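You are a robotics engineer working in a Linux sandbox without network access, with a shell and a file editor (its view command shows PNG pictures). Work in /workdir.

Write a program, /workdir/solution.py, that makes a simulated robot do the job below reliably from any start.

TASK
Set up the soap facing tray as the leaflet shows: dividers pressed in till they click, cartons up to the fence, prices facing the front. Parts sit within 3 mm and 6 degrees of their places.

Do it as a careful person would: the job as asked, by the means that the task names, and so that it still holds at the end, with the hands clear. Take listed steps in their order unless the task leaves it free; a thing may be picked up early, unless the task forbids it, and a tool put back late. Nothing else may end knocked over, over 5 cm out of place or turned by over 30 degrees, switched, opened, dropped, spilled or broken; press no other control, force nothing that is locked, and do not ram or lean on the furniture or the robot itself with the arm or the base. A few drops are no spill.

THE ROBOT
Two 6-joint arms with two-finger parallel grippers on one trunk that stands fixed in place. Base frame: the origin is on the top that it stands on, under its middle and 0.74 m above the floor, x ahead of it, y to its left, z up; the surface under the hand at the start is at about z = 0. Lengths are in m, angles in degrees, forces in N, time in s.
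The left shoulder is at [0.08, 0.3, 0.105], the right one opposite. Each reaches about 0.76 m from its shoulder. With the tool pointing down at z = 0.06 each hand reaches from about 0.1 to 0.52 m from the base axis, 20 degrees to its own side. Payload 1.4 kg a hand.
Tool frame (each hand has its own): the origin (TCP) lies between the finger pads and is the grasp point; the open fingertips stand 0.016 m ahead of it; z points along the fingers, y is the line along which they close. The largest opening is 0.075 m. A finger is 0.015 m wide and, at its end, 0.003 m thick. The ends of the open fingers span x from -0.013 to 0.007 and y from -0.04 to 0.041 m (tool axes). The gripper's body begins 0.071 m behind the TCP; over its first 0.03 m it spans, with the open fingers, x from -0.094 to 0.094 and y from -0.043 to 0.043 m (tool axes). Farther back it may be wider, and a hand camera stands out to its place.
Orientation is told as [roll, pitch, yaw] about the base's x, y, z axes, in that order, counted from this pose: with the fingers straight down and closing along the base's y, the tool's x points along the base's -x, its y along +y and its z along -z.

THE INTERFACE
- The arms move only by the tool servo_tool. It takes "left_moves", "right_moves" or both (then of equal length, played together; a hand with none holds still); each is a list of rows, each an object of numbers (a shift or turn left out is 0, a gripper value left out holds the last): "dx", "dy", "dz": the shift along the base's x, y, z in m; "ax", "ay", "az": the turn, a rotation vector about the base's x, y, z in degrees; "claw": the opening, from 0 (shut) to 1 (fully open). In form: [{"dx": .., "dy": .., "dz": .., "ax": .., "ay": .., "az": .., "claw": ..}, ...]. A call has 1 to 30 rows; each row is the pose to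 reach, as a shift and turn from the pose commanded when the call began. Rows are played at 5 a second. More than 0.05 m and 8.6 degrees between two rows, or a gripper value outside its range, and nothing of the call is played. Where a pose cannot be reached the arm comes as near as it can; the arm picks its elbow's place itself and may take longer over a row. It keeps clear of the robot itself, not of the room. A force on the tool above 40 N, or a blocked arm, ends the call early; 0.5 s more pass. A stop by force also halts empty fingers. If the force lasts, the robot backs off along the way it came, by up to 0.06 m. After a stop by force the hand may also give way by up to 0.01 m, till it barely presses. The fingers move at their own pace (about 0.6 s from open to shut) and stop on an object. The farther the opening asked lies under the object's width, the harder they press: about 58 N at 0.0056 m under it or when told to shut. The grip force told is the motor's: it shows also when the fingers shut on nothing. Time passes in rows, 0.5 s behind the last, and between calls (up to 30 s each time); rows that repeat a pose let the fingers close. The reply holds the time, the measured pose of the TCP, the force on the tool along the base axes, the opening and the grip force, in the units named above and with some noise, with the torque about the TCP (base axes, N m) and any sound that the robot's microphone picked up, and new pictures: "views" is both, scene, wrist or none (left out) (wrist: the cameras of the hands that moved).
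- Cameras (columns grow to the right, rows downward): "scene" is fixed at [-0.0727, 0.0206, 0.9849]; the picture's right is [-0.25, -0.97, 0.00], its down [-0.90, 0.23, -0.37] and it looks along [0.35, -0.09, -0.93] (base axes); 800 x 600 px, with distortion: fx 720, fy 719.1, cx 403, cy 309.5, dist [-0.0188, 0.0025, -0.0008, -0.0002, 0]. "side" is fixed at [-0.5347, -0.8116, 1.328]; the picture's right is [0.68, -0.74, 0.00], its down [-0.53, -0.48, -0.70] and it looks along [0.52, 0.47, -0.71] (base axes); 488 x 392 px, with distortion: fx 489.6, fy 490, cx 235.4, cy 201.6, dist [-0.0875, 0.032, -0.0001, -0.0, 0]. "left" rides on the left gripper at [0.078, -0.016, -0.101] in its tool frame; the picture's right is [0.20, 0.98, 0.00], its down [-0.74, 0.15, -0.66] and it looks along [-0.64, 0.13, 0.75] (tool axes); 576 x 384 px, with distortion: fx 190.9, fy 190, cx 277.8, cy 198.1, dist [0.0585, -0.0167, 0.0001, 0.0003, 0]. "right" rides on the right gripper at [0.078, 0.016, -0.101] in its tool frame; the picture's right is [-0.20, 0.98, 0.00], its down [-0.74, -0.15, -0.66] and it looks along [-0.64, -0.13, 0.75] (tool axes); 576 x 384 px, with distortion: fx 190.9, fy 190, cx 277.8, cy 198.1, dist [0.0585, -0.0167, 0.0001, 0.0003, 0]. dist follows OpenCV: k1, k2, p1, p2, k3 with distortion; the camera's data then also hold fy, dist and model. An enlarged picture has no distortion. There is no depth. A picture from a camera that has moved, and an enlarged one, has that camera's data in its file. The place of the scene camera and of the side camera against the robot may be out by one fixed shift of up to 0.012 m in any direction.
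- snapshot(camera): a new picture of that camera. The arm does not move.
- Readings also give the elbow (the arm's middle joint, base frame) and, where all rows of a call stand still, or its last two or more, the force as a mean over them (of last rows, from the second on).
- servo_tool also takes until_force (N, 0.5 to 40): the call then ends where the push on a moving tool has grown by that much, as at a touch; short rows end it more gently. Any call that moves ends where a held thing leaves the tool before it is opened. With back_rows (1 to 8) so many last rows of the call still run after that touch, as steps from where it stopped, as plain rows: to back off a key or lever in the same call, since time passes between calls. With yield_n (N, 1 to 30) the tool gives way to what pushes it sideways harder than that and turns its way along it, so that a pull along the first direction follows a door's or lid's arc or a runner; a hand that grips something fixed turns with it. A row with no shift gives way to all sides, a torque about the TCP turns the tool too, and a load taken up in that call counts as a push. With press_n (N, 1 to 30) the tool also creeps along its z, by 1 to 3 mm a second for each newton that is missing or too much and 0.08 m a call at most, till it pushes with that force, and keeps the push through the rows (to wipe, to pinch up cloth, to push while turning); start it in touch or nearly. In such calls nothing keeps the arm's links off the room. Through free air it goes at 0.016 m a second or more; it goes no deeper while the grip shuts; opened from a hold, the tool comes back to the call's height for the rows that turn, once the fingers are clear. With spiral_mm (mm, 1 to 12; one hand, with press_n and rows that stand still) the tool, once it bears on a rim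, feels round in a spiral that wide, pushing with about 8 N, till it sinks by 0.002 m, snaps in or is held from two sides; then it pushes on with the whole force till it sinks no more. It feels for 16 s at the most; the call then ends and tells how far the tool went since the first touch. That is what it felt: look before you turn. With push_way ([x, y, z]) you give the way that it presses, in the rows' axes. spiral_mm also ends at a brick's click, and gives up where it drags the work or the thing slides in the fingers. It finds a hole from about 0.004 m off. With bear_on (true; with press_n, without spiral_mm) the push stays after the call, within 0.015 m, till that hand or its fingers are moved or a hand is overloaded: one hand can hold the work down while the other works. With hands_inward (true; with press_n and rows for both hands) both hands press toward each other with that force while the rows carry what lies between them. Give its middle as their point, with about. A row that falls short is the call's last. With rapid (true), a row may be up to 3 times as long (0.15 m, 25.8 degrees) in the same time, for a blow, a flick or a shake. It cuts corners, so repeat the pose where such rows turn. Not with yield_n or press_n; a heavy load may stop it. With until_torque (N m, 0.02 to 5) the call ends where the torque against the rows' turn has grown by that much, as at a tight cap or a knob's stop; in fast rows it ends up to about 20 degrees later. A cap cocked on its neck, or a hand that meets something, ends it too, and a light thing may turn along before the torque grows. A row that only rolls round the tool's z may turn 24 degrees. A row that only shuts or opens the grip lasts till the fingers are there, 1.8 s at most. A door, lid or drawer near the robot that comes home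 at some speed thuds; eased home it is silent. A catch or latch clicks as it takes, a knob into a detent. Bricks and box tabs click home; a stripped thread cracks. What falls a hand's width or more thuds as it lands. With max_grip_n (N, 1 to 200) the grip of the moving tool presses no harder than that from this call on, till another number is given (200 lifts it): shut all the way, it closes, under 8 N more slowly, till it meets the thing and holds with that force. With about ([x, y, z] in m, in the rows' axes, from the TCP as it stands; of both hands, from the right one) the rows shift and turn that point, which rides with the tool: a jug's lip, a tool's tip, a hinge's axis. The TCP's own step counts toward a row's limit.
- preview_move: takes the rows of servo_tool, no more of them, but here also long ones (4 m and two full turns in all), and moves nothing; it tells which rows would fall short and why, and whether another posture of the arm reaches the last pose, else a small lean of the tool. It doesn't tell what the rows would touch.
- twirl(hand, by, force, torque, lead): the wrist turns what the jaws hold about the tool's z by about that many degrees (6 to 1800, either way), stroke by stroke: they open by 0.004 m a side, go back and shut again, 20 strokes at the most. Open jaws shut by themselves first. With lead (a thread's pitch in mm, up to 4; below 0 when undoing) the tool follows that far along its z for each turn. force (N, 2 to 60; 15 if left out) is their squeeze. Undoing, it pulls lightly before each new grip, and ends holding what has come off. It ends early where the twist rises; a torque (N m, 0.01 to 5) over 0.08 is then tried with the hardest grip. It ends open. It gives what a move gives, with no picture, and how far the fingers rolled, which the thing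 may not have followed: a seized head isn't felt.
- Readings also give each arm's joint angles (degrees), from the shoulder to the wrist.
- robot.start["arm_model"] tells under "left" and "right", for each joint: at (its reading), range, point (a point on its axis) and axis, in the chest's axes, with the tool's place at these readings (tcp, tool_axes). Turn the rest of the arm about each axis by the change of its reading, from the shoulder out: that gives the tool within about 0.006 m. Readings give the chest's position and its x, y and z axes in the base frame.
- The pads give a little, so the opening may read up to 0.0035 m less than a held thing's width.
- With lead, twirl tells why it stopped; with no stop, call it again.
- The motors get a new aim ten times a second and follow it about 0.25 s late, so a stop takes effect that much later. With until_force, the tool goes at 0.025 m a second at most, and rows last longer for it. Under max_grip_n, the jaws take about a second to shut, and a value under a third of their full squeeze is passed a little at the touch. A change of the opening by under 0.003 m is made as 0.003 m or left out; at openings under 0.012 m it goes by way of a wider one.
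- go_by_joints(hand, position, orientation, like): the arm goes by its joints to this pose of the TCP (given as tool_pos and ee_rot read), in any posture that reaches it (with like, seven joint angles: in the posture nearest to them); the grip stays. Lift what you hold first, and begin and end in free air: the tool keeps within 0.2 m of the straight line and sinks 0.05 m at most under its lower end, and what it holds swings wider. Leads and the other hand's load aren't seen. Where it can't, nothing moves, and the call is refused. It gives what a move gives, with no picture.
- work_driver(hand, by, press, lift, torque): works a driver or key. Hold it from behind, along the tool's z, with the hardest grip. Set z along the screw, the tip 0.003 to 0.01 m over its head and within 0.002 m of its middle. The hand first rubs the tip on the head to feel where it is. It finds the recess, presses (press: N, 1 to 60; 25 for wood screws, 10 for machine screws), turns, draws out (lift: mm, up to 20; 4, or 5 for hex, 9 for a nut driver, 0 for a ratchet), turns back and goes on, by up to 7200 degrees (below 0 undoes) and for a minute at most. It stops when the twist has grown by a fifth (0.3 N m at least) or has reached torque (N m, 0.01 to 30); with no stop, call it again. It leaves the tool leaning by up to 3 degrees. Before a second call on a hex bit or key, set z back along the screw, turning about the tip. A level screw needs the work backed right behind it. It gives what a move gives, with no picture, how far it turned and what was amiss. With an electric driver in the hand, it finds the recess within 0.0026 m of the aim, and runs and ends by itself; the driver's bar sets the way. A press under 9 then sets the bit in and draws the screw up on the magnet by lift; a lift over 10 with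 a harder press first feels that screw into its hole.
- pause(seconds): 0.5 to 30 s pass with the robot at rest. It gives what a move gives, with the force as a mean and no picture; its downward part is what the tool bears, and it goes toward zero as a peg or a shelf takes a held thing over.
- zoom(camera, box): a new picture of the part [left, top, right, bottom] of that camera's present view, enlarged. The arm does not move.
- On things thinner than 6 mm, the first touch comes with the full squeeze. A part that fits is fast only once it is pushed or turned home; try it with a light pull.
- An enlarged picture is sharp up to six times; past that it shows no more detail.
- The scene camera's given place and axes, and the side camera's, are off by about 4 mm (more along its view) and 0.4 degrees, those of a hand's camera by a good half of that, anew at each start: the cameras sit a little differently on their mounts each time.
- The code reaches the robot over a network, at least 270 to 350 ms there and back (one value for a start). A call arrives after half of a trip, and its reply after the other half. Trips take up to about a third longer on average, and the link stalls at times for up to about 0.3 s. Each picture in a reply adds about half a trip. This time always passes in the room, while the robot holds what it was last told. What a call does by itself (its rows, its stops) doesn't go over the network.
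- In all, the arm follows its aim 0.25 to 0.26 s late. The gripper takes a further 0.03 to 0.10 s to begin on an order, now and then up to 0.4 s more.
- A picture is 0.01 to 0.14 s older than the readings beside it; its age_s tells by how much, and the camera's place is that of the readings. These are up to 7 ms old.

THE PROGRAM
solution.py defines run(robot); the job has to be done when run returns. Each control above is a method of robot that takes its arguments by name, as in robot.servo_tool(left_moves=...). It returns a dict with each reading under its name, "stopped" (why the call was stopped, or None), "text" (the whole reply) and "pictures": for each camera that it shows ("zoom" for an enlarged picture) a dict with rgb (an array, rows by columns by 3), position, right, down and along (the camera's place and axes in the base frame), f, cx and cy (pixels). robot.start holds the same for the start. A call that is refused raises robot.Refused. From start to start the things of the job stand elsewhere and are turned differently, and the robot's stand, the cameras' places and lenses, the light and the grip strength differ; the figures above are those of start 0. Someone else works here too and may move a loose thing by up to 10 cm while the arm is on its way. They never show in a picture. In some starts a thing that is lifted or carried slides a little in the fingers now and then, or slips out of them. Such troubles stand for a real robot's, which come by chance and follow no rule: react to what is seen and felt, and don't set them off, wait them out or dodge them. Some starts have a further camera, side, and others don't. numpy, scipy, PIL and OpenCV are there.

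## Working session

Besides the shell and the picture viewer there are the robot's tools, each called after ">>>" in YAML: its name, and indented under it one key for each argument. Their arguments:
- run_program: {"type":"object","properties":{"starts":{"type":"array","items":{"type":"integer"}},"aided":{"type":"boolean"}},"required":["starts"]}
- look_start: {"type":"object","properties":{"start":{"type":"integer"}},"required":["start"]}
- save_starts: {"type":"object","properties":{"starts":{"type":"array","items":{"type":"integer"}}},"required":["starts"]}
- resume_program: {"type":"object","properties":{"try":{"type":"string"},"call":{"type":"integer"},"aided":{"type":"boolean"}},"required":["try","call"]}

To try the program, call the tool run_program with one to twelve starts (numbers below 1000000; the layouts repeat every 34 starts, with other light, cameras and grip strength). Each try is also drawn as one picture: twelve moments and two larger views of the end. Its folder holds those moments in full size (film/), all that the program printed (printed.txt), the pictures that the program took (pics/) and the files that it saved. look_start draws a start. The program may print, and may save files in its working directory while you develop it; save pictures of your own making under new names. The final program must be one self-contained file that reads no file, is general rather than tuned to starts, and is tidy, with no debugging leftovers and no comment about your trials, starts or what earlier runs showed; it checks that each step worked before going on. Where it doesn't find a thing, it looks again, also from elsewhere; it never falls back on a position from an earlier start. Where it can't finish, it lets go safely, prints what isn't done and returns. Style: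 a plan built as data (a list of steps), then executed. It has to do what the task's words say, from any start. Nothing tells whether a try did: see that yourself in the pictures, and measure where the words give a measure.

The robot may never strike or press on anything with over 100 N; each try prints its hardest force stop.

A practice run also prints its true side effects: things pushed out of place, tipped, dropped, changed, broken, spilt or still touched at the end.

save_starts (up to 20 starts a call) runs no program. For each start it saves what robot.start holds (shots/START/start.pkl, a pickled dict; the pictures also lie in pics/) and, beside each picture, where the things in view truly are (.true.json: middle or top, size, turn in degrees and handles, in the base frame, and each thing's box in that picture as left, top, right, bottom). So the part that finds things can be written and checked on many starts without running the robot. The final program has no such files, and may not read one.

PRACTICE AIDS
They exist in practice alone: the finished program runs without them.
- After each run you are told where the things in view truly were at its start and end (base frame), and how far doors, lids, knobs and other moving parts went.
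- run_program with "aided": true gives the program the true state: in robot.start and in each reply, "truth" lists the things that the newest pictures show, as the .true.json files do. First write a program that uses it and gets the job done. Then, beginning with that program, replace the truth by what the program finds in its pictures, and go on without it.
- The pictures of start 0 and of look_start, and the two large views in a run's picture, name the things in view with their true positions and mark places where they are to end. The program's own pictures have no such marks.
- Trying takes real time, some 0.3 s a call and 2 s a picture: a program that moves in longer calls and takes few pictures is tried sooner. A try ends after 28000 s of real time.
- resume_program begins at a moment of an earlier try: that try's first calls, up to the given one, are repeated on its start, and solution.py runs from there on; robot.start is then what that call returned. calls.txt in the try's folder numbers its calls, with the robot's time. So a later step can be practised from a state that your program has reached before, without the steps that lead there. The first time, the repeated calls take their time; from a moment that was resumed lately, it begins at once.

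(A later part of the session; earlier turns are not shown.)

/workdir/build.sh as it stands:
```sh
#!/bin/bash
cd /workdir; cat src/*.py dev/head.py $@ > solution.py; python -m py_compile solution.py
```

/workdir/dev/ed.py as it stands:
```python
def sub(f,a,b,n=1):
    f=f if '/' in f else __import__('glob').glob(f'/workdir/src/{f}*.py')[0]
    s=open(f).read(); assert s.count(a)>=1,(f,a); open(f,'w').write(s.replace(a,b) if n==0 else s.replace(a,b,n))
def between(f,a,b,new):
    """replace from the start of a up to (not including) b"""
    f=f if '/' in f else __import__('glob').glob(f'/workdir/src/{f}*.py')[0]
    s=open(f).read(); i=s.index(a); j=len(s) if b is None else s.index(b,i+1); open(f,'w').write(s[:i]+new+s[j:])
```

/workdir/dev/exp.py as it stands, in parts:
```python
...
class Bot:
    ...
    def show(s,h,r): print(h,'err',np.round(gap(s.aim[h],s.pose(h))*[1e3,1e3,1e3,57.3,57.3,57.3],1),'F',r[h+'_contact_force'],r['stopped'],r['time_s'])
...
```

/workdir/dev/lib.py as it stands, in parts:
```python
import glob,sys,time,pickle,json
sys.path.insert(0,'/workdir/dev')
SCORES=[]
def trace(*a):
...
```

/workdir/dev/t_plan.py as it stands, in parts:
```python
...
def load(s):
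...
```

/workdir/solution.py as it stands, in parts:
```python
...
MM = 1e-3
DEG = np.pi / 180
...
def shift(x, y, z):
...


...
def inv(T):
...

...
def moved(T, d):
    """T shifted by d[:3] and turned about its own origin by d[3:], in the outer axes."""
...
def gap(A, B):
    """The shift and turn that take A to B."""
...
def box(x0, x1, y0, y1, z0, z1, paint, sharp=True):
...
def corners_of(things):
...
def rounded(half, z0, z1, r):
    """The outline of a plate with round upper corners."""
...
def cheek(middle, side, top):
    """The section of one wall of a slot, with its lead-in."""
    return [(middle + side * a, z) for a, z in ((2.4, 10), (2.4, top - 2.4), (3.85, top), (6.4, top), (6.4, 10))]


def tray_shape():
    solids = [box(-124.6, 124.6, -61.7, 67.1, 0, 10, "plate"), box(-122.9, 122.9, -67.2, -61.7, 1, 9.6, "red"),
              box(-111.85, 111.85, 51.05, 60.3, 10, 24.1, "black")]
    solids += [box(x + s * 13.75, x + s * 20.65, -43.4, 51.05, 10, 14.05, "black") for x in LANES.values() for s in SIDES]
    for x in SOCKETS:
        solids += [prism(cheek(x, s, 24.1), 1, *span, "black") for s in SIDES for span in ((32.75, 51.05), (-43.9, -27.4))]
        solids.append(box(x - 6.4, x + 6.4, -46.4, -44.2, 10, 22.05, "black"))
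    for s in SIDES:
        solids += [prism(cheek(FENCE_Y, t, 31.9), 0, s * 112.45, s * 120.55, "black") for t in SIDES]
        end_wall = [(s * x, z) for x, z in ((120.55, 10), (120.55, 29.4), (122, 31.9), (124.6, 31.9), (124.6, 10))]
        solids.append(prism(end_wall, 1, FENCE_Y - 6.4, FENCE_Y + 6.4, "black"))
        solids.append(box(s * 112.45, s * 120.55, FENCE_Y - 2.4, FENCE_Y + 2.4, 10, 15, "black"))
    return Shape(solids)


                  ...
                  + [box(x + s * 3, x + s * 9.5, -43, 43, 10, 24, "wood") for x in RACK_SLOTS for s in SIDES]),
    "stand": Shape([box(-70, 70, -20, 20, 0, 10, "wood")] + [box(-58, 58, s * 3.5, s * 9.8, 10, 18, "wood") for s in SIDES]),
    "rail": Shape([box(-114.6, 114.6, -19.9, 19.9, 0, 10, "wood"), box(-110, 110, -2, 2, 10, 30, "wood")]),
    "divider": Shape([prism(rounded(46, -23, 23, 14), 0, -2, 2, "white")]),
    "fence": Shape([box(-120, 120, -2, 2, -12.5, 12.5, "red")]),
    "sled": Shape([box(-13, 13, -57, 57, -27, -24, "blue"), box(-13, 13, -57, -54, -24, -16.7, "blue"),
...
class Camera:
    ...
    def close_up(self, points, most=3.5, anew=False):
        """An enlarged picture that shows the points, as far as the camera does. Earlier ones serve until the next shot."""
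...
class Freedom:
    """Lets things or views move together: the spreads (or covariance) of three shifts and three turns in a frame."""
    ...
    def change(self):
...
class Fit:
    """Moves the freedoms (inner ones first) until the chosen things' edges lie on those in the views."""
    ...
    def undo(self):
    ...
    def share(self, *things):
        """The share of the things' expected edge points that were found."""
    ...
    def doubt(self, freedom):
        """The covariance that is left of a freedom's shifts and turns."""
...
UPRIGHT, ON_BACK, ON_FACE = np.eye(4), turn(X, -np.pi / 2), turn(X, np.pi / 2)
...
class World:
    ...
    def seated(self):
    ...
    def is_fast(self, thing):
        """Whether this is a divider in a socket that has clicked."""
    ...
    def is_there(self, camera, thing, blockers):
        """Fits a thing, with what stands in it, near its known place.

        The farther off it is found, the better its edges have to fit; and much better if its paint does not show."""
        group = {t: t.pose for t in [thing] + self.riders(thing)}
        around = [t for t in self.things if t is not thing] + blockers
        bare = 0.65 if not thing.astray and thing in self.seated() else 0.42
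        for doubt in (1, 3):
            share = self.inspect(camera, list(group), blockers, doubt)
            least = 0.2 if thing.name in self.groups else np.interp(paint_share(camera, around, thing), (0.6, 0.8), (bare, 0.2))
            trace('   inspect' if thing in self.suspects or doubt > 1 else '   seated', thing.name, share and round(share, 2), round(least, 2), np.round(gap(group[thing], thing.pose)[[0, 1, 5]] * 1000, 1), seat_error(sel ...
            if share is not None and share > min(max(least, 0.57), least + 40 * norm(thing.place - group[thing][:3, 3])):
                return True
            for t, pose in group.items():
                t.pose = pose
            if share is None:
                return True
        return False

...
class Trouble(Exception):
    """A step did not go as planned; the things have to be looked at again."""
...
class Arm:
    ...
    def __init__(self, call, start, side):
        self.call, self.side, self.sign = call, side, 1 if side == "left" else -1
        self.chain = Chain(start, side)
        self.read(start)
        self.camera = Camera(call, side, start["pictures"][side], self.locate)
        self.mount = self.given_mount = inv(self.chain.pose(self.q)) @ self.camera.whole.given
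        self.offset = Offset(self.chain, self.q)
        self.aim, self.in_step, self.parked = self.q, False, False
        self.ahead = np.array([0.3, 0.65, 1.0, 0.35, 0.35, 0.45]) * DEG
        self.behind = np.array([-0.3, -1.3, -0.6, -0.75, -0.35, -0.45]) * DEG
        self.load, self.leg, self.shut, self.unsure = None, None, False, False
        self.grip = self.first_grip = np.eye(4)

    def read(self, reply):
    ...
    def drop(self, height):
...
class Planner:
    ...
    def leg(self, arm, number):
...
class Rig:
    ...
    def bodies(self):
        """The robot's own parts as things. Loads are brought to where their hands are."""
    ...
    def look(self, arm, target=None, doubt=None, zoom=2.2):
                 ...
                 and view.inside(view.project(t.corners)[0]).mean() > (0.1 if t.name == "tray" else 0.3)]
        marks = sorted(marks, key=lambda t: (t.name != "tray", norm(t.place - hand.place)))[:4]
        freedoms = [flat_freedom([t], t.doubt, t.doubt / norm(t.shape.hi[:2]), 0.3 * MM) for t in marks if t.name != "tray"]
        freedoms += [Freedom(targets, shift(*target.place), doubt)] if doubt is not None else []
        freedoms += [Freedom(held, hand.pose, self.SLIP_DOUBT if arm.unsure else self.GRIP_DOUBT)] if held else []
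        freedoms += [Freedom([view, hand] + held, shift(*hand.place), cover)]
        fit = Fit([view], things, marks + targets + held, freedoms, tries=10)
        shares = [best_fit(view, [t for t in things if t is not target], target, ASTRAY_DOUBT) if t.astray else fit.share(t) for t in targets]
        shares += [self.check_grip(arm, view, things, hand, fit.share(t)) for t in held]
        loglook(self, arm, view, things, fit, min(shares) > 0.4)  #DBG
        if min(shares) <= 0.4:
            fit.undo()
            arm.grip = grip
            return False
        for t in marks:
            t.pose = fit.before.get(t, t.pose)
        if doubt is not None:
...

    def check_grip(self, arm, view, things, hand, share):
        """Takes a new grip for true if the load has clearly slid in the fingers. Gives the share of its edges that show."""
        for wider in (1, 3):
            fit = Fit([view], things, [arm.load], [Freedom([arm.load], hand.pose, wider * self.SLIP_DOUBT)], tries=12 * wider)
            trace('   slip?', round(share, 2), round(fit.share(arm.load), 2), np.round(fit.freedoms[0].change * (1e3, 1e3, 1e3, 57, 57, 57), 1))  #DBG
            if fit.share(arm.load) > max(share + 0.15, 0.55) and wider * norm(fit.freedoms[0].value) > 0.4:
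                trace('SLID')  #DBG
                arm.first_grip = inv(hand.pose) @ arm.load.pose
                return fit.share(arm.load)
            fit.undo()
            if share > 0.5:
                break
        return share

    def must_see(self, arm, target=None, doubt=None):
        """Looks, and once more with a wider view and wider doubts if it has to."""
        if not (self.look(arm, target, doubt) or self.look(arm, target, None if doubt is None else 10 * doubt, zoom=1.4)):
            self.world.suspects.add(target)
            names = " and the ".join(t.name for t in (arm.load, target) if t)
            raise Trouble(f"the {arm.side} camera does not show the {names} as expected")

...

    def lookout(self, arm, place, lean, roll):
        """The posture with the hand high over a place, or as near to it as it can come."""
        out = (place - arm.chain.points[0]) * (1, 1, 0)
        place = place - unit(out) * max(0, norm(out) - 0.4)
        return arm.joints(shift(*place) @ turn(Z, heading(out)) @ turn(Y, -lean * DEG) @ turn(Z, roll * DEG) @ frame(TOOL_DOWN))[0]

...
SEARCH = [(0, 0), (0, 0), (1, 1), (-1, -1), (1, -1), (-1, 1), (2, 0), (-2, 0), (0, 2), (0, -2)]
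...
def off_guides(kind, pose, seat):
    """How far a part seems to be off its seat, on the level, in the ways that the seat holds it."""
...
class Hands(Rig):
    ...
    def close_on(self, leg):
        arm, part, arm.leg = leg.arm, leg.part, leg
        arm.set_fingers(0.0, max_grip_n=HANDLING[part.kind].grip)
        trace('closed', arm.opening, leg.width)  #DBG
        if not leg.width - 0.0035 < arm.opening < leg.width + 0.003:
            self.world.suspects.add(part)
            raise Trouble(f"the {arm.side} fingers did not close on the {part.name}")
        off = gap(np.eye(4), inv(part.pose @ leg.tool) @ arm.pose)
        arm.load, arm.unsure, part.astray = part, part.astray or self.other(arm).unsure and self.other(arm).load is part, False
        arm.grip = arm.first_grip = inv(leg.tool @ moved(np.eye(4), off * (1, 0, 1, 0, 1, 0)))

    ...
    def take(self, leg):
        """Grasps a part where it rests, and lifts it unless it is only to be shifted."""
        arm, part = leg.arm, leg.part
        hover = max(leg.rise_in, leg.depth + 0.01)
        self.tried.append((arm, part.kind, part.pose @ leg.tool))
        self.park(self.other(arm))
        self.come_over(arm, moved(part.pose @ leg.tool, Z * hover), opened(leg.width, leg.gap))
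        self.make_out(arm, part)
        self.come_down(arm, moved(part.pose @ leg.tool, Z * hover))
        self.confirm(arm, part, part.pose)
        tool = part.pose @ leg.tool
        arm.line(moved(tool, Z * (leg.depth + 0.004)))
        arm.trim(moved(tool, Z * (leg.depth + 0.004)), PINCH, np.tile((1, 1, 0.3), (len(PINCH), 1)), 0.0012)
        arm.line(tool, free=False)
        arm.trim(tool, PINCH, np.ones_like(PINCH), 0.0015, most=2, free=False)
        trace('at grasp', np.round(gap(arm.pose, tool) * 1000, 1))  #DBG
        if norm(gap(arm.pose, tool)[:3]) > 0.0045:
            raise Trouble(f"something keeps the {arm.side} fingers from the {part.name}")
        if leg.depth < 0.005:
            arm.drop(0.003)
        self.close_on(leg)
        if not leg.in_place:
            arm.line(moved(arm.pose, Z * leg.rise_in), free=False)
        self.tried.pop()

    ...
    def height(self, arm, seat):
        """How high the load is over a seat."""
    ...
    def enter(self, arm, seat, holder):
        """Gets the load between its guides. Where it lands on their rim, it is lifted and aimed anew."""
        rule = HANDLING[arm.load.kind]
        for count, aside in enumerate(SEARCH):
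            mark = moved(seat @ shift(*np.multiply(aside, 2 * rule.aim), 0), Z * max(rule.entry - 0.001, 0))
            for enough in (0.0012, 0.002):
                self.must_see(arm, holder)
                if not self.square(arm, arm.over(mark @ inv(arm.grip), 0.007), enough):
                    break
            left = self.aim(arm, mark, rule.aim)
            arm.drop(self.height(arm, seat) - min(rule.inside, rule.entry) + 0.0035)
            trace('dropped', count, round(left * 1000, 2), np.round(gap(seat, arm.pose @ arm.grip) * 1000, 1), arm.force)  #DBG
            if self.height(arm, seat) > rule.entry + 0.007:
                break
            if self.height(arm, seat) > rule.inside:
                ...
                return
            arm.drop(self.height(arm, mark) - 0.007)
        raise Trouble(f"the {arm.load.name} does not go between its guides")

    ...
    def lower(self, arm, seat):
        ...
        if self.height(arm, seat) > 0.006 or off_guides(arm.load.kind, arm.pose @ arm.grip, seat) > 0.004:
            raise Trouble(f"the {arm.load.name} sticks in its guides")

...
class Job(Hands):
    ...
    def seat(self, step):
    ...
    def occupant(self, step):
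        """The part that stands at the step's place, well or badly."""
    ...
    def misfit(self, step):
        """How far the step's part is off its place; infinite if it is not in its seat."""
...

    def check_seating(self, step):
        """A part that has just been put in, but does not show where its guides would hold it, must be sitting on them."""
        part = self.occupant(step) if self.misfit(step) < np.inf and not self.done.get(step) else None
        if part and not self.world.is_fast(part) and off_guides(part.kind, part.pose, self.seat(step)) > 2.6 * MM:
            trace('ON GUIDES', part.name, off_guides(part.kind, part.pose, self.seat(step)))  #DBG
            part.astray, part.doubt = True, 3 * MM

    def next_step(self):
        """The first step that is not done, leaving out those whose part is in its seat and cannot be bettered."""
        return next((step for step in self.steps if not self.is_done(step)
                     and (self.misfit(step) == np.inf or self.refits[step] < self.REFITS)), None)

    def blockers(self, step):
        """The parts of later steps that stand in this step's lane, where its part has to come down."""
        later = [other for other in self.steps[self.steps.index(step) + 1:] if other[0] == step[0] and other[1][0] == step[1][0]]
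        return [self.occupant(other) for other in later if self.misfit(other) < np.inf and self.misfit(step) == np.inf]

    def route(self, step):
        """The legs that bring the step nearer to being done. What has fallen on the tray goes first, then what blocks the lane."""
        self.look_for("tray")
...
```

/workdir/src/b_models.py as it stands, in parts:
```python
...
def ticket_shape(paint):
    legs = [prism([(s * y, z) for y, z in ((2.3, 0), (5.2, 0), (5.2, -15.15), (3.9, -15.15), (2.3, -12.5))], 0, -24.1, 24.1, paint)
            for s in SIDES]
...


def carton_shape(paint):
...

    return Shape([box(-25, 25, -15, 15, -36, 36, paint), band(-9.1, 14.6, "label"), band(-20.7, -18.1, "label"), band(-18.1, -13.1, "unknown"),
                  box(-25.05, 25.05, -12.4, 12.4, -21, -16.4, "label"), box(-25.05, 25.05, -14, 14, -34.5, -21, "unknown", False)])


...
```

```bash
cd /workdir; cat src/c_fit.py
```

```text
# ---------------------------------------------------------------- pictures

class View:
    """A picture without distortion, in log colours, with its camera's pose."""

    def __init__(self, picture):
        rgb = picture["rgb"]
        self.f, self.c = float(picture["f"]), np.array([picture["cx"], picture["cy"]], float)
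        if "dist" in picture:
            lens = np.array([[self.f, 0, self.c[0]], [0, picture["fy"], self.c[1]], [0, 0, 1]])
            plain = np.array([[self.f, 0, self.c[0]], [0, self.f, self.c[1]], [0, 0, 1]])
            maps = cv2.initUndistortRectifyMap(lens, np.array(picture["dist"], float), None, plain,
                                               rgb.shape[1::-1], cv2.CV_32FC1)
            rgb = cv2.remap(rgb, *maps, cv2.INTER_CUBIC, borderMode=cv2.BORDER_REPLICATE)
        self.rgb = rgb
        self.size = np.array(rgb.shape[1::-1])
        self.soft = cv2.GaussianBlur(rgb.astype(np.float32), (0, 0), 0.7)
        axes = np.array([picture["right"], picture["down"], picture["along"]], float).T
        u, _, vt = np.linalg.svd(axes)
        self.given = frame(u @ vt, picture["position"])
        self.pose = self.given

    def from_above(self):
        """What the camera would show of this view if it looked straight down."""
        above = View({"rgb": np.zeros((720, 720, 3), np.uint8), "f": 170, "cx": 360, "cy": 360,
                      "right": -Y, "down": -X, "along": -Z, "position": self.pose[:3, 3]})
        uv, ahead = self.project(self.pose[:3, 3] + above.rays(np.indices((720, 720))[::-1].transpose(1, 2, 0)))
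        above.soft = np.maximum(self.colours(uv), 1) * (self.inside(uv) & (ahead > 0))[..., None]
        above.rgb = above.soft.astype(np.uint8)
        return above

    def project(self, P):
        C = (np.asarray(P) - self.pose[:3, 3]) @ self.pose[:3, :3]
        return self.f * C[..., :2] / np.maximum(C[..., 2:], 1e-3) + self.c, C[..., 2]

    def rays(self, uv):
        xy = (uv - self.c) / self.f
        return np.concatenate([xy, np.ones_like(xy[..., :1])], -1) @ self.pose[:3, :3].T

    def at_height(self, uv, z):
        d = self.rays(np.asarray(uv, float))
        return self.pose[:3, 3] + d * (z - self.pose[2, 3]) / d[..., 2:]

    def inside(self, uv, margin=2):
        return ((uv > margin) & (uv < self.size - 1 - margin)).all(-1)

    def colours(self, uv):
        flat = uv.reshape(-1, 2).astype(np.float32)
        flat = np.resize(flat, (len(flat) // 1024 + 1, 1024, 2))
        out = cv2.remap(self.soft, flat, None, cv2.INTER_LINEAR, borderMode=cv2.BORDER_REPLICATE)
        return out.reshape(-1, 3)[:uv.size // 2].reshape(uv.shape[:-1] + (3,))


class Camera:
    """Takes pictures and enlarged parts of them. `locate` tells the camera's true pose, given a picture or none.

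    `table` is the tone that the table has in them."""

    def __init__(self, call, name, picture, locate):
        self.call, self.name, self.locate, self.table = call, name, locate, np.zeros(3, np.float32)
        self.whole, self.bend, self.kept = View(picture), picture["dist"][:2] if "dist" in picture else (0, 0), []

    def view(self, picture):
        view = View(picture)
        view.pose = self.locate(view)
        return view

    def shot(self):
        self.kept = []
        return self.view(self.call("snapshot", camera=self.name)["pictures"][self.name])

    def close_up(self, points, most=3.5, anew=False):
        """An enlarged picture that shows the points, as far as the camera does. Earlier ones serve until the next shot."""
        whole = self.whole
        whole.pose = self.locate(None)
        uv, ahead = whole.project(points)
        r2 = np.minimum((((uv - whole.c) / whole.f) ** 2).sum(1, keepdims=True), 3)
        uv = np.clip(whole.c + (uv - whole.c) * (1 + self.bend[0] * r2 + self.bend[1] * r2 ** 2), 0, whole.size - 1)
        lo, hi = uv.min(0), uv.max(0)
        size = np.rint(whole.size * np.clip(((hi - lo + 30) / whole.size).max(), 1 / most, 1))
        self.kept = [] if anew else self.kept
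        for corner, span, view in self.kept:
            if span[0] < 1.3 * size[0] and (corner <= np.maximum(lo - 10, 0)).all() and (corner + span >= np.minimum(hi + 10, whole.size)).all():
                view.pose = whole.pose
                return view
        corner = np.clip(np.rint((lo + hi - size) / 2), 0, whole.size - size)
        reply = self.call("zoom", camera=self.name, box=[int(v) for v in (*corner, *(corner + size))])
        self.kept.append((corner, size, self.view(reply["pictures"]["zoom"])))
        return self.kept[-1][2]


def cast(view, things, uv):
    """For each pixel: the depth, the thing's number, the paint and the normal of what is seen there."""
    eye, d = view.pose[:3, 3], view.rays(uv)
    depth = np.where(d[:, 2] < -1e-6, -eye[2] / np.minimum(d[:, 2], -1e-6), 9.0)
    owner, paint = np.full(len(uv), -1), np.zeros(len(uv), int)
    normal = np.tile(Z, (len(uv), 1))
    order = np.argsort(uv[:, 0])
    us, vs = uv[order, 0], uv[order, 1]
    for k, thing in enumerate(things):
        R = thing.pose[:3, :3]
        local_eye = (eye - thing.pose[:3, 3]) @ R
        spots, ahead = view.project(apply(thing.pose, thing.shape.corners))
        first = 0
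        for s in thing.shape.solids:
            part = slice(first, first + len(s.corners))
            first = part.stop
            if ahead[part].max() < 0.005:
                continue
            lo, hi = spots[part].min(0), spots[part].max(0)
            a, b = np.searchsorted(us, (lo[0], hi[0]))
            idx = order[a:b][(vs[a:b] >= lo[1]) & (vs[a:b] <= hi[1])]
            if not len(idx):
                continue
            normals = s.planes[:, :3] @ R.T
            rate = d[idx] @ normals.T
            t = -(s.planes[:, :3] @ local_eye + s.planes[:, 3]) / np.where(np.abs(rate) < 1e-9, 1e-9, rate)
            enter = np.where(rate < 0, t, -9.0)
            near, far = enter.max(1), np.where(rate >= 0, t, 9.0).min(1)
            hit = (near < far) & (near > 0) & (near < depth[idx])
            idx = idx[hit]
            depth[idx], owner[idx], paint[idx] = near[hit], k, PAINT_NUMBER[s.paint]
            normal[idx] = normals[enter[hit].argmax(1)]
    return depth, owner, paint, normal


def expected_tone(paint, normal):
    level = np.clip(normal[:, 2:], 0, 1)
    return PAINT_TONE[paint, 0] * level + PAINT_TONE[paint, 1] * (1 - level)


GRAZE = 0.13


class Edges:
    """The points on the things' edges that should show in a view, and the colour step across each.

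    The lines on a face that is seen edge-on run together. In a hand's shadow, the step at a fold may go either way."""

    def __init__(self, view, things, chosen, pitch=4.0):
        P, W, who, line = [np.zeros((0, 3))], [np.zeros((0, 3))], [np.zeros(0, int)], [np.zeros(0, int)]
        for k, thing in enumerate(things):
            if thing in chosen:
                P.append(apply(thing.pose, thing.shape.points))
                W.append(thing.shape.ways @ thing.pose[:3, :3].T)
                who.append(np.full(len(P[-1]), k))
                line.append(thing.shape.lines + 10000 * k)
        P, W, who, line = np.vstack(P), np.vstack(W), np.concatenate(who), np.concatenate(line)
        uv, z = view.project(P)
        along = view.project(P + 1.5 * MM * W)[0] - uv
        length = np.linalg.norm(along, axis=1)
        keep = view.inside(uv, 3) & (z > 0.02) & (np.arange(len(P)) * 0.618034 % 1 < length / pitch)
        P, uv, z, who, line, along = P[keep], uv[keep], z[keep], who[keep], line[keep], unit(along[keep])
        n = along[:, ::-1] * (1, -1)
        both = [v.reshape((2, len(P)) + v.shape[1:]) for v in cast(view, things, np.vstack([uv + 0.4 * n, uv - 0.4 * n]))]
        depth, owner, paint, normal = both
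        near = np.abs(depth - z) < 4 * z / view.f
        step = expected_tone(paint[0], normal[0]) - expected_tone(paint[1], normal[1])
        same = paint[0] == paint[1]
        shaded = ~same & (normal[..., 2] < 0.7).any(0)
        step[shaded, 0] /= 1 + 2 * np.linalg.norm(step[shaded, 1:], axis=1)
        facing = (normal * unit(view.pose[:3, 3] - P)).sum(2) > GRAZE
        keep = ((owner == who) & near & facing).any(0) & (depth > z - 6 * z / view.f).all(0)
        keep &= (np.linalg.norm(step, axis=1) > 0.14) & (paint != PAINT_NUMBER["unknown"]).all(0)
        self.view, self.P, self.uv, self.z, self.n, self.who = view, P[keep], uv[keep], z[keep], n[keep], who[keep]
        self.size = np.linalg.norm(step[keep], axis=1)
        self.step = unit(step[keep]).astype(np.float32)
        self.trust = np.where(same[keep], 0.5, 1.0)
        self.either = same[keep] & np.any([np.linalg.norm(self.P - t.place, axis=1) < 0.06 for t in things if t.name == "hand"], 0)
        self.first = np.diff(line[keep], prepend=-1) > 0

    def pull(self):
        """How many pixels each point moves across its edge, per metre that it moves in space."""
        v = self.view
        g = np.c_[self.n * v.f, -(self.n * (self.uv - v.c)).sum(1)] / self.z[:, None]
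        return g @ v.pose[:3, :3].T

    def profile(self, reach):
        """How well the picture shows the expected step at each whole pixel across the edge. Highlights are paler."""
        offsets = np.arange(-reach - 1, reach + 2)
        spots = self.uv[:, None] + offsets[:, None] * self.n[:, None]
        along = self.n[:, None, ::-1] * (1.2, -1.2)
        rgb = (self.view.colours(spots) + self.view.colours(spots + along) + self.view.colours(spots - along)) / 3
        t = tone(rgb)
        change = t[:, 2:] - t[:, :-2]
        vivid = np.clip((252 - np.maximum(rgb[:, 2:], rgb[:, :-2]).max(2, keepdims=True)) / 35, 0.3, 1)
        match = (change * unit(self.step[:, None] * vivid ** np.float32((0, 1, 1)))).sum(2)
        match = np.maximum(match, -match * self.either[:, None])
        match *= (match / np.maximum(np.linalg.norm(change, axis=2), 1e-6)) ** 2
        match *= self.view.inside(spots[:, 1:-1], 1)
        return match, np.linalg.norm(rgb[:, 2:] - rgb[:, :-2], axis=2)


class Freedom:
    """Lets things or views move together: the spreads (or covariance) of three shifts and three turns in a frame."""

    def __init__(self, members, where, spread):
        self.members, self.where = list(members), where
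        spread = np.asarray(spread, float)
        self.spread = np.linalg.cholesky(spread + 1e-13 * np.eye(6)) if spread.ndim == 2 else np.diag(spread + 1e-7)
        self.value = np.zeros(6)

    @property
    def change(self):
        return self.spread @ self.value

    def motion(self):
        return self.where @ frame(rot(self.change[3:]), self.change[:3]) @ inv(self.where)

    def columns(self, edges, things):
        sign = np.array([t in self.members for t in things], float)[edges.who] - (edges.view in self.members)
        g, R = edges.pull() * sign[:, None], self.where[:3, :3]
        return np.c_[g @ R, cross(edges.P - apply(self.where, self.change[:3]), g) @ R] @ self.spread


class Fit:
    """Moves the freedoms (inner ones first) until the chosen things' edges lie on those in the views."""

    def __init__(self, views, things, chosen, freedoms, tries=0, pitch=4.0, reach=None):
        self.views, self.things, self.chosen, self.freedoms = views, things, chosen, freedoms
        self.before = {member: member.pose for f in freedoms for member in f.members}
        self.rng = np.random.default_rng(0)
        self.found, self.count, self.score, self.cover = {}, {}, 0.0, np.eye(6 * len(freedoms))
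        if not self.expect(pitch * 1.5):
            return
        reach = reach or int(np.clip(2.6 * np.percentile(np.linalg.norm(self.J, axis=1), 85) + 1, 4, 45))
        self.measure(reach)
        self.settle(self.search(tries, reach))
        for last, r in enumerate((min(reach, 5), 3)):
            if not self.expect(pitch):
                return
            self.measure(r)
            self.settle(self.value, widths=(1.2, 0.8) if last else (2.0, 1.3, 1.0))
        self.judge()

    @property
    def value(self):
        return np.concatenate([f.value for f in self.freedoms])

    def expect(self, pitch):
        """Lists the edge points that should show; tells whether there are enough."""
        self.edges = [e for e in (Edges(v, self.things, self.chosen, pitch) for v in self.views) if len(e.P)]
        if sum(len(e.P) for e in self.edges) < 8:
            return False
        self.J = np.vstack([np.hstack([f.columns(e, self.things) for f in self.freedoms]) for e in self.edges])
        return True

    def measure(self, reach):
        """Finds the likeliest steps within so many pixels of each edge point."""
        profiles = [e.profile(reach + 1) for e in self.edges]
        match, slope = (np.vstack(v) for v in zip(*profiles))
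        self.trust = np.concatenate([e.trust for e in self.edges])
        self.who = np.concatenate([e.who for e in self.edges])
        self.firsts = np.flatnonzero(np.concatenate([e.first for e in self.edges]))
        self.firmness = np.concatenate([1 / (0.3 ** 2 + (0.15 * MM * e.view.f / e.z[e.first]) ** 2) for e in self.edges])
        size = np.concatenate([e.size for e in self.edges])
        mid = match[:, 1:-1]
        peak = (mid >= match[:, :-2]) & (mid > match[:, 2:])
        strength = mid / np.minimum(0.04 + 0.12 * size, 0.2)[:, None]
        self.weight = np.where(peak, strength ** 3 / (1 + strength ** 3), 0) * (0.5 + 0.5 * mid / (mid.max(1, keepdims=True) + 1e-6))
        slope = np.where((slope[:, 1:-1] > slope[:, :-2] * 0.7) & (slope[:, 1:-1] > slope[:, 2:] * 0.7), 1, 0)[..., None] * np.stack(
            [slope[:, :-2], slope[:, 1:-1], slope[:, 2:]], -1)
        bend = np.maximum(2 * slope[..., 1] - slope[..., 0] - slope[..., 2], 1e-6)
        self.spot = np.arange(-reach, reach + 1) + np.clip(0.5 * (slope[..., 2] - slope[..., 0]) / bend, -0.9, 0.9)
        best = np.argsort(-self.weight, axis=1)[:, :max(3, reach // 3)]
        self.peaks = np.take_along_axis(self.spot, best, 1), np.take_along_axis(self.weight, best, 1)

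    def improve(self, value, start, width):
        """One step towards the edges that lie within about `width` pixels; gives the new value and its score.

        The points of one edge share an error, so a long edge counts for little more than a short one."""
        spot, weight = self.peaks
        off = spot - (self.J @ (value - start))[:, None]
        near = weight * np.exp(-0.5 * (off / width) ** 2)
        total = near.sum(1)
        gain = self.trust * total / (total + 0.15) / (1.2 * width) ** 2
        rows = np.c_[self.J, (near * off).sum(1) / (total + 1e-9)]
        sums = np.add.reduceat(rows * gain[:, None], self.firsts)
        normal = rows.T @ (rows * gain[:, None]) - sums.T @ (sums / (self.firmness + np.add.reduceat(gain, self.firsts))[:, None])
        self.cover = normal[:-1, :-1] + np.eye(len(value))
        step = np.linalg.solve(self.cover, normal[:-1, -1] - value)
        self.near = near.max(1)
        return value + step, float(self.trust @ self.near) - 1.0 * float(value @ value)

    def search(self, tries, reach):
        """Starts from several places within the spreads, and keeps the one that ends best."""
        start = self.value
        seeds = [start]
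        if tries:
            draws = self.rng.normal(size=(60 * tries, len(start)))
            rows = self.rng.permutation(len(self.J))[:300]
            blur = max(1.5, reach / 7)
            spot, weight = (v[rows] for v in self.peaks)
            grid = np.arange(-reach, reach + 1)
            table = (weight[..., None] * np.exp(-0.5 * ((spot[..., None] - grid) / blur) ** 2)).max(1)
            table = np.pad(table * self.trust[rows, None], ((0, 0), (1, 1)))
            cells = np.clip(np.rint(draws @ self.J[rows].T).astype(int) + reach + 1, 0, 2 * reach + 2)
            seeds += list(start + draws[np.argsort(-table[np.arange(len(rows)), cells].sum(1))[:tries]])
        results = []
        for k, value in enumerate(seeds):
            width = reach / 2.5 if k == 0 else max(2.5, reach / 5)
            while width > 1.3:
                value, score = self.improve(value, start, width)
                width *= 0.8
            for _ in range(2):
                value, score = self.improve(value, start, 1.3)
            results.append((score, k, value))
        if tries:
            value = start
            for width in (2.0, 1.6, 1.3, 1.3):
                value, score = self.improve(value, start, width)
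            results.append((score, -1, value))
        return max(results, key=lambda r: r[0])[2]

    def settle(self, value, widths=(1.3,)):
        start = self.value
        for width in widths:
            for _ in range(2):
                value, self.score = self.improve(value, start, width)
        self.undo()
        for k, f in enumerate(self.freedoms):
            f.value = value[6 * k:6 * k + 6]
            for member in f.members:
                member.pose = f.motion() @ member.pose

    def undo(self):
        for member, pose in self.before.items():
            member.pose = pose

    def judge(self):
        for k in set(self.who):
            mine = self.who == k
            self.count[self.things[k]] = int(mine.sum())
            self.found[self.things[k]] = float(np.average(self.near[mine] > 0.2, weights=self.trust[mine]))

    def share(self, *things):
        """The share of the things' expected edge points that were found."""
        count = sum(self.count.get(t, 0) for t in things)
        return sum(self.found[t] * self.count[t] for t in things if t in self.count) / count if count >= 12 else 0.0

    def doubt(self, freedom):
        """The covariance that is left of a freedom's shifts and turns."""
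        k = 6 * self.freedoms.index(freedom)
        return freedom.spread @ np.linalg.inv(self.cover)[k:k + 6, k:k + 6] @ freedom.spread.T
```

```bash
cd /workdir; cat > /tmp/p1.py <<'EOF'
import sys; sys.path.insert(0,'/workdir/dev')
from ed import *
# 1 shapes
sub('b_','(2.4, top - 2.4), (3.85, top)','(2.4, top - 1.9), (3.85, top)')
sub('b_','-67.2, -61.7, 1, 9.6, "red"','-67.2, -61.7, 2.2, 9.6, "red"')
sub('b_','x + s * 13.75','x + s * 13.9')
sub('b_','(5.2, -15.15), (3.9, -15.15)','(5.2, -14.7), (3.5, -14.7)')
sub('b_','box(-25.05, 25.05, -12.4, 12.4, -21, -16.4, "label"), box(-25.05, 25.05, -14, 14, -34.5, -21, "unknown", False)','box(-25.05, 25.05, -12.25, 12.25, -15.5, -13.3, "label"), box(-25.05, 25.05, -14, 14, -34.5, -15.5, "unknown", False)')
sub('b_','rounded(46, -23, 23, 14)','rounded(45.7, -23, 23, 14)')
sub('b_','box(-120, 120, -2, 2, -12.5, 12.5, "red")','box(-119.5, 119.5, -2, 2, -12.1, 12.1, "red")')
sub('b_','box(-110, 110, -2, 2, 10, 30, "wood")','box(-110, 110, -2.2, 2.2, 10, 29.6, "wood")')
sub('b_','box(-58, 58, s * 3.5, s * 9.8','box(-58, 58, s * 3.1, s * 9.8')
# 2 slides
sub('k_','self.check_grip(arm, view, things, hand, fit.share(t)) for t in held','self.check_grip(t, view, things, hand, grip, fit.share(t)) for t in held')
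between('k_','    def check_grip(','    def must_see(','''    def check_grip(self, load, view, things, hand, grip, share):
        """Lets a load lie otherwise in the fingers if that fits clearly better. Gives the share of its edges that show."""
        fitted = load.pose
        for wider in (1,) if share > 0.5 else (1, 3):
            load.pose = hand.pose @ grip
            fit = Fit([view], things, [load], [Freedom([load], hand.pose, wider * self.SLIP_DOUBT)], tries=12 * wider)
            trace('   slip?', round(share, 2), round(fit.share(load), 2), np.round(gap(UPRIGHT, inv(fitted) @ load.pose) * (1e3, 1e3, 1e3, 57, 57, 57), 1))  #DBG
            if fit.share(load) > max(share + 0.15, 0.55):
                trace('SLID')  #DBG
                return fit.share(load)
        load.pose = fitted
        return share

''')
# 3 fence
sub('k_','    def lookout(','''    def sight_along(self, arm, holder):
        """Finds where along its length the fence is held. The hand's camera looks along it and cannot tell that."""
        things, fence = self.world.things + self.bodies(), arm.load
        view = self.scene.close_up(corners_of([fence, holder]), anew=True)
        slide = Freedom([fence], fence.pose, (3 * MM, 1 * MM, 0.5 * MM, 0, 0.3 * DEG, 0.5 * DEG))
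        fit = Fit([view], things, [fence, holder], [slide, Freedom([view], shift(*holder.place), (MM, MM, 0, 0, 0, 0.2 * DEG))], 10)
        trace('along', round(fit.share(fence), 2), round(fit.share(holder), 2), np.round(slide.change * 1000, 1), np.round(np.sqrt(fit.doubt(slide)[0, 0]) * 1000, 2), np.round(fit.freedoms[1].change * 1000, 1))  #DBG
        fit.undo()
        if fit.share(fence) > 0.5 and fit.doubt(slide)[0, 0] < MM ** 2:
            arm.grip, arm.first_grip = (grip @ shift(slide.change[0], 0, 0) for grip in (arm.grip, arm.first_grip))

    def lookout(''')
sub('l_','''        for count, aside in enumerate(SEARCH):
            mark = moved(seat @ shift(*np.multiply(aside, 2 * rule.aim), 0), Z * max(rule.entry - 0.001, 0))
            for enough in (0.0012, 0.002):
                self.must_see(arm, holder)
''','''        for _ in SEARCH:
            aside = np.multiply(SEARCH[arm.failures % len(SEARCH)], 2 * rule.aim)
            mark = moved(seat @ shift(*aside, 0), Z * max(rule.entry - 0.001, 0))
            for enough in (0.0012, 0.002):
                self.must_see(arm, holder)
                if arm.load.kind == "fence":
                    self.sight_along(arm, holder)
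''')
sub('l_',"trace('dropped', count,","trace('dropped', arm.failures,")
sub('l_','''            arm.drop(self.height(arm, mark) - 0.007)
''','''            arm.failures += 1
            arm.drop(self.height(arm, mark) - 0.007)
''')
sub('l_','''            raise Trouble(f"the {arm.load.name} sticks in its guides")''','''            arm.failures += 1
            raise Trouble(f"the {arm.load.name} sticks in its guides")''')
sub('l_','arm, part, arm.leg = leg.arm, leg.part, leg\n','arm, part = leg.arm, leg.part\n        arm.leg, arm.failures = leg, 0\n')
sub('g_','self.load, self.leg, self.shut, self.unsure = None, None, False, False','self.load, self.leg, self.shut, self.unsure, self.failures = None, None, False, False, 0')
# 4 sled
sub('f_','bare = 0.65 if not thing.astray and thing in self.seated() else 0.42','bare = 0.65 if thing.kind != "sled" and not thing.astray and thing in self.seated() else 0.42')
# 5 leaning sled
between('m_','    def check_seating(','    def next_step(','''    def check_seating(self, step):
        """A part that has just been put in, but does not show where its guides would hold it, must be sitting on them.

        A sled that has one edge on a guide leans."""
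        part = self.occupant(step) if self.misfit(step) < np.inf and not self.done.get(step) else None
        if part is None or self.world.is_fast(part):
            return
        level = part.pose
        if part.kind == "sled":
            lean = Freedom([part], level @ shift(0, 0, part.shape.lo[2]), (MM, MM, 0, 0, 6 * DEG, DEG))
            fit = Fit([self.scene.close_up(part.corners)], self.world.things + self.bodies(), [part], [lean], 8)
            trace('lean', round(fit.share(part), 2), np.round(lean.change * (1e3, 1e3, 1e3, 57, 57, 57), 1), round(off_guides(part.kind, part.pose, self.seat(step)) * 1000, 1))  #DBG
        if off_guides(part.kind, part.pose, self.seat(step)) > 2.6 * MM:
            trace('ON GUIDES', part.name, off_guides(part.kind, part.pose, self.seat(step)))  #DBG
            part.astray, part.doubt = True, 3 * MM
        else:
            part.pose = level

''')
EOF
python /tmp/p1.py; ./build.sh; python -c "import ast;ast.parse(open('solution.py').read())"; cat dev/t_find.py | head -50; cat dev/lib.py
```

```text
from fake import *
def blockers(c):
    B=[]
    for h,cy in (('left',-16),('right',16)):
        ch=Chain(c.start,h); q,T=c.D[h]
        B+=[Thing('arm',np.eye(4),arm_shape(ch,q)),Thing('hand',T,Shape(body_solids(cy,.075)+[s for k in SIDES for s in finger_solids(k,.075,1)]))]
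    return B
out=[]
for s in map(int,sys.argv[1:]):
    c=FakeCam(s); given=View(c.scene).given
    cam=Camera(lambda n,**a:getattr(c,n)(**a),'scene',c.scene,lambda v:given)
    v=cam.shot(); B=blockers(c); W=World(); t0=time.time(); S=W.search(cam,v,B); dt=time.time()-t0
    T=true_things(truth(s)); off=np.median([min((u.place-t.place for u in W.named(t.name)),key=norm) for t in T if W.named(t.name)],0)
    msg=''
    for t in T:
        k=[u for u in W.named(t.name) if norm(u.place-off-t.place)<.014]
        if not k: msg+=f' MISS {t.name}'
        else:
            a=wrap(heading(k[0].pose[:,0])-heading(t.pose[:,0]))/DEG
            if t.kind not in('sled','tray','ticket'): a=(a+90)%180-90
            if abs(a)>3: msg+=f' YAW {t.name} {a:.0f}'
    for u in W.things:
        if u.name not in('divider','rack','rail','stand','leaflet') and not [t for t in T if t.name==u.name and norm(u.place-off-t.place)<.014]: msg+=f' FALSE {u.name}'
    msg+=''.join(f' ASTRAY {u.name} {np.round(u.pose[2,:3],2)}' for u in W.things if u.astray)
    msg+=''.join(' no '+g[0] for g in GROUPS if not W.named(g[0]))
    print(s,f'{dt:.0f}s',c.zooms,msg,flush=True)
    im=overlay(v,W.things+B,W.things); im[~S.open]=im[~S.open]*.75; out.append(im)
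mont(out[:6],'/workdir/v/a.png',min(3,len(out)),1 if len(out)==1 else .66)
for n in sorted({n for n,_ in SCORES}): print(n,np.round(sorted(s[0] for m,s in SCORES if m==n and s)[:4],2),end='; ')
print()
import glob,sys,time,pickle,json
sys.path.insert(0,'/workdir/dev')
SCORES=[]
def trace(*a):
    if len(sys.argv)==2: print(*a)
for _f in sorted(glob.glob('/workdir/src/*.py')): exec(compile(open(_f).read(),_f,'exec'))
from mont import mont
from truth import truth,start
def overlay(view,things,chosen=None,scale=1,gamma=1.0,im=None,col=(0,255,0)):
    if im is None:
        im=(255*(view.rgb[...,::-1]/255.)**gamma).astype(np.uint8)
        im=cv2.resize(im,None,fx=scale,fy=scale,interpolation=cv2.INTER_CUBIC)
    e=Edges(view,things,chosen or things,pitch=2)
    for u in e.uv:
        x,y=np.rint((u+.5)*scale-.5).astype(int); im[y:y+1+(scale>1),x:x+1+(scale>1)]=col
    return im
def true_things(T):
    out=[]
    for t in T:
        n=t['name']; c=t['centre']; P=shift(*c)@turn(Z,t['yaw']*DEG)
        if 'base' in n: out.append(Thing('tray',shift(c[0],c[1],0)@turn(Z,t['yaw']*DEG)))
        elif 'ticket' in n: out.append(Thing(n.split()[0]+' ticket',P@turn(X,-t['tilt']*DEG)))
        elif 'carton' in n: out.append(Thing(n.split()[0]+' carton',P))
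        else: out.append(Thing(n.split()[-1],P))
    return out
def logcall(*a): pass
def loglook(*a): pass
def save_case(*a): pass
def offline(run,call,kind='states',robot=None):
    g={}; src=open('/workdir/dev/head.py').read(); exec(src[src.index('_ARMKEYS='):src.index('def seat_error')],globals()); globals().update(_pk=pickle,_N=[0],_OFF=[1])
    return load_state(robot,run,call,kind)
np.set_printoptions(linewidth=200,suppress=True,precision=2)
def seat_error(*a): return ''
import os
def picture_of(run,call):
    d=f'/workdir/runs/{run}'; calls=[int(l.split()[0]) for l in open(d+'/texts.txt') if l.split()[1] in('zoom','snapshot')]
    files=sorted((f for f in glob.glob(d+'/pics/*.json') if not os.path.basename(f).startswith('000')),key=lambda f:int(os.path.basename(f).split('_')[0]))
    f=files[calls.index(call)]; P=json.load(open(f)); P['rgb']=cv2.imread(f[:-4]+'png')[...,::-1].copy(); return P
```

```bash
cd /workdir/dev; export OMP_NUM_THREADS=1; (python t_find.py 0 1 2 3 4 6 7 8 9 > /tmp/f1.txt 2>&1 &  python t_find.py 10 11 12 13 14 15 16 17 18 > /tmp/f2.txt 2>&1; wait); cat /tmp/f1.txt /tmp/f2.txt
```

```text
0 13s 12 
1 11s 9 
2 11s 10 
3 11s 10 
4 13s 12 
6 11s 8 
7 11s 8 
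8 9s 8 
Traceback (most recent call last):
  File "/workdir/dev/t_find.py", line 10, in <module>
    c=FakeCam(s); given=View(c.scene).given
  File "/workdir/dev/fake.py", line 6, in __init__
    D=s.D=pickle.load(open(f'/workdir/parked/{n}.pkl','rb')); s.scene=dec(D['scene']); s.zooms=0
                      ~~~~^^^^^^^^^^^^^^^^^^^^^^^^^^^^^^^^^
FileNotFoundError: [Errno 2] No such file or directory: '/workdir/parked/9.pkl'
10 13s 11 
Traceback (most recent call last):
  File "/workdir/dev/t_find.py", line 10, in <module>
    c=FakeCam(s); given=View(c.scene).given
  File "/workdir/dev/fake.py", line 6, in __init__
    D=s.D=pickle.load(open(f'/workdir/parked/{n}.pkl','rb')); s.scene=dec(D['scene']); s.zooms=0
                      ~~~~^^^^^^^^^^^^^^^^^^^^^^^^^^^^^^^^^
FileNotFoundError: [Errno 2] No such file or directory: '/workdir/parked/11.pkl'
```

>>> run_program:
  starts: [3,4]
  aided: true

```text
start 3: the program ran to its end; ended at 1607 s after 857 calls; force stops 0; side effects: none; picture: runs/023_start3/film.png
truly, at the start (base frame, m): facing tray base middle [0.393, -0.018, 0.016], turned -94.0 degrees; pull sled middle [0.543, 0.37, 0.027], turned 88.0 degrees; pull sled middle [0.395, 0.267, 0.027], turned -67.0 degrees; pull sled middle [0.455, 0.177, 0.027], turned -79.0 degrees; front fence middle [0.505, -0.01, 0.023], turned -90.0 degrees; pink price ticket middle [0.289, 0.045, 0.008], turned 90.0 degrees; pink soap carton middle [0.224, -0.198, 0.036], turned -80.0 degrees; pink soap carton middle [0.533, -0.218, 0.036], turned -58.0 degrees; green price ticket middle [0.199, 0.084, 0.005], turned -67.0 degrees; green soap carton middle [0.374, -0.318, 0.036], turned -67.0 degrees; green soap carton middle [0.398,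 -0.202, 0.036], turned -166.0 degrees; yellow price ticket middle [0.202, -0.063, 0.005], turned -107.0 degrees; yellow soap carton middle [0.277, -0.272, 0.036], turned -26.0 degrees; yellow soap carton middle [0.436, -0.277, 0.036], turned -97.0 degrees; lane divider middle [0.209, 0.277, 0.033], turned -70.0 degrees; lane divider middle [0.223, 0.239, 0.033], turned -70.0 degrees
truly, at the end (base frame, m): facing tray base middle [0.393, -0.018, 0.016], turned -94.0 degrees; pull sled middle [0.376, 0.053, 0.037], turned -94.0 degrees; pull sled middle [0.366, -0.086, 0.037], turned -95.0 degrees; pull sled middle [0.373, -0.017, 0.037], turned -94.0 degrees; front fence middle [0.344, -0.014, 0.028], turned -94.0 degrees; pink price ticket middle [0.348, 0.053, 0.04], turned -94.0 degrees; pink soap carton middle [0.371, 0.055, 0.05], turned -93.0 degrees; pink soap carton middle [0.401, 0.05, 0.05], turned 86.0 degrees; green price ticket middle [0.344, -0.015, 0.04], turned -94.0 degrees; green soap carton middle [0.365, -0.016, 0.05], turned -94.0 degrees; green soap carton middle [0.396, -0.018, 0.05], turned 85.0 degrees; yellow price ticket middle [0.339, -0.086, 0.04], turned -94.0 degrees; yellow soap carton middle [0.39, -0.088, 0.05], turned -94.0 degrees; yellow soap carton middle [0.36, -0.086, 0.05], turned -94.0 degrees; lane divider middle [0.403, 0.086, 0.033], turned -94.0 degrees; lane divider middle [0.398, 0.017, 0.033], turned -94.0 degrees
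At the pink ticket: the pink ticket sticks in its guides.
At the pink carton: the right hand cannot come over its goal.
At the pink carton: the right hand cannot come over its goal.

start 4: the program ran to its end; ended at 1710 s after 912 calls; force stops 0; side effects: none; picture: runs/023_start4/film.png
truly, at the start (base frame, m): facing tray base middle [0.392, -0.012, 0.016], turned -91.0 degrees; pull sled middle [0.465, 0.344, 0.027], turned -118.0 degrees; pull sled middle [0.449, 0.254, 0.027], turned -94.0 degrees; pull sled middle [0.411, 0.169, 0.027], turned -98.0 degrees; front fence middle [0.504, -0.002, 0.023], turned -92.0 degrees; pink price ticket middle [0.197, 0.091, 0.005], turned -122.0 degrees; pink soap carton middle [0.199, -0.177, 0.036], turned -94.0 degrees; pink soap carton middle [0.456, -0.232, 0.036], turned -155.0 degrees; green price ticket middle [0.309, -0.161, 0.005], turned -5.0 degrees; green soap carton middle [0.253, -0.207, 0.036], turned -80.0 degrees; green soap carton middle [0.35, -0.224, 0.036], turned -90.0 degrees; yellow price ticket middle [0.245, 0.133, 0.005], turned 15.0 degrees; yellow soap carton middle [0.331, -0.316, 0.036], turned 33.0 degrees; yellow soap carton middle [0.581, -0.24, 0.036], turned -49.0 degrees; lane divider middle [0.211, 0.326, 0.033], turned -71.0 degrees; lane divider middle [0.224, 0.288, 0.033], turned -71.0 degrees
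truly, at the end (base frame, m): facing tray base middle [0.392, -0.012, 0.016], turned -91.0 degrees; pull sled middle [0.372, 0.058, 0.037], turned -91.0 degrees; pull sled middle [0.371, -0.012, 0.037], turned -92.0 degrees; pull sled middle [0.369, -0.081, 0.037], turned -91.0 degrees; front fence middle [0.343, -0.011, 0.028], turned -91.0 degrees; pink price ticket middle [0.343, 0.057, 0.04], turned -91.0 degrees; pink soap carton middle [0.365, 0.059, 0.05], turned -90.0 degrees; pink soap carton middle [0.397, 0.058, 0.05], turned -91.0 degrees; green price ticket middle [0.342, -0.011, 0.04], turned -91.0 degrees; green soap carton middle [0.395, -0.012, 0.05], turned -92.0 degrees; green soap carton middle [0.364, -0.011, 0.05], turned -91.0 degrees; yellow price ticket middle [0.341, -0.082, 0.04], turned -91.0 degrees; yellow soap carton middle [0.361, -0.08, 0.05], turned 88.0 degrees; yellow soap carton middle [0.394, -0.082, 0.05], turned -91.0 degrees; lane divider middle [0.396, 0.093, 0.033], turned -91.0 degrees; lane divider middle [0.395, 0.023, 0.033], turned -91.0 degrees
At the divider: the left arm cannot keep a straight line there.
```

```bash
cd /workdir; ls dev; cat dev/sum.sh; ls runs/023_start3
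```

```text
base0.py
cad.py
cad2.py
cad3.py
cad_all.py
cad_finger.py
cad_tray.py
colstat.py
e0.py
e1.py
e2.py
e3.py
e4.py
e5.py
e6.py
e7.py
ed.py
exp.py
fake.py
head.py
lg.py
lib.py
lib0.py
mont.py
ortho.py
plot.py
sum.sh
t1.py
t_cover.py
t_cover2.py
t_crop.py
t_ctl.py
t_dbg.py
t_find.py
t_label.py
t_leaf.py
t_maps.py
t_mount.py
t_plan.py
t_print.py
t_route.py
t_seated.py
t_self.py
t_shape.py
t_shape2.py
t_slid.py
t_stiff.py
t_survey.py
t_tones.py
t_true.py
t_why.py
truth.py
worlds.py
#!/bin/bash
# short account of runs: dev/sum.sh 015
cd /workdir/runs
for d in $1*; do echo "## $d  $(tail -1 $d/trace.txt | cut -d']' -f1)] steps $(grep -c ===== $d/trace.txt) drops $(grep -c dropped $d/trace.txt) press $(grep -c press $d/trace.txt) rests $(grep -c rests $d/trace.txt) $(grep ===== $d/trace.txt | tail -1 | awk '{print $NF}')s"
grep -E 'TROUBLE|SLID|FAILED|STOP|FORGET|inspect|in place|thud' $d/trace.txt | cut -c1-${2:-150} | head -${3:-14}; grep -E 'Not done|Giving|Error' $d/printed.txt | head -3; done
calls.txt
cases
film
film.png
looks
pics
printed.txt
solution.py
states
texts.txt
trace.txt
```

```bash
cd /workdir; grep -nE "along|lean|SLID|TROUBLE|FORGET|ON GUIDES" runs/023_start3/trace.txt | cut -c1-170; echo; grep -nE "along|lean|SLID|TROUBLE|FORGET|ON GUIDES" runs/023_start4/trace.txt | cut -c1-170
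```

```text
191:[203] lean 0.67 [-0.2  0.   0.  -0.   0.6  0.2] 0.2
238:[250] lean 0.72 [ 0.1  0.   0.  -0.  -0.5  0. ] 0.2
274:[283] lean 0.62 [-0.4  0.   0.  -0.   0.5  0.2] 0.2
290:[302] along 0.87 0.8 [-0.7  1.3  0.1 -0.  -0.1 -4.5] 0.27 [ 0.  -0.   0.  -0.   0.   0.3]
298:[308] along 0.87 0.82 [-0.2  1.8  0.1 -0.  -0.9 -3.2] 0.28 [-0.1 -0.   0.  -0.  -0.  -0.6]
321:[332] SLID
334:[346] SLID
360:[367] TROUBLE the pink ticket sticks in its guides
467:[467] SLID
794:[744] TROUBLE the right hand cannot come over its goal
808:[748] TROUBLE the right hand cannot come over its goal

77:[75] TROUBLE the left arm cannot keep a straight line there
247:[259] lean 0.67 [ 0.3  0.  -0.   0.  -0.1 -0.1] 0.2
303:[311] lean 0.74 [-0.1 -0.  -0.   0.   0.5  0.1] 0.2
321:[330] lean 0.62 [ 0.1  0.  -0.   0.  -0.3 -0.1] 0.0
375:[380] lean 0.53 [ 0.1 -0.  -0.   0.   1.3  0.2] 0.2
389:[396] SLID
394:[400] along 1.0 0.68 [-0.8  0.8  0.  -0.  -0.1  4.2] 0.33 [-0.1  0.  -0.  -0.  -0.   0.4]
```

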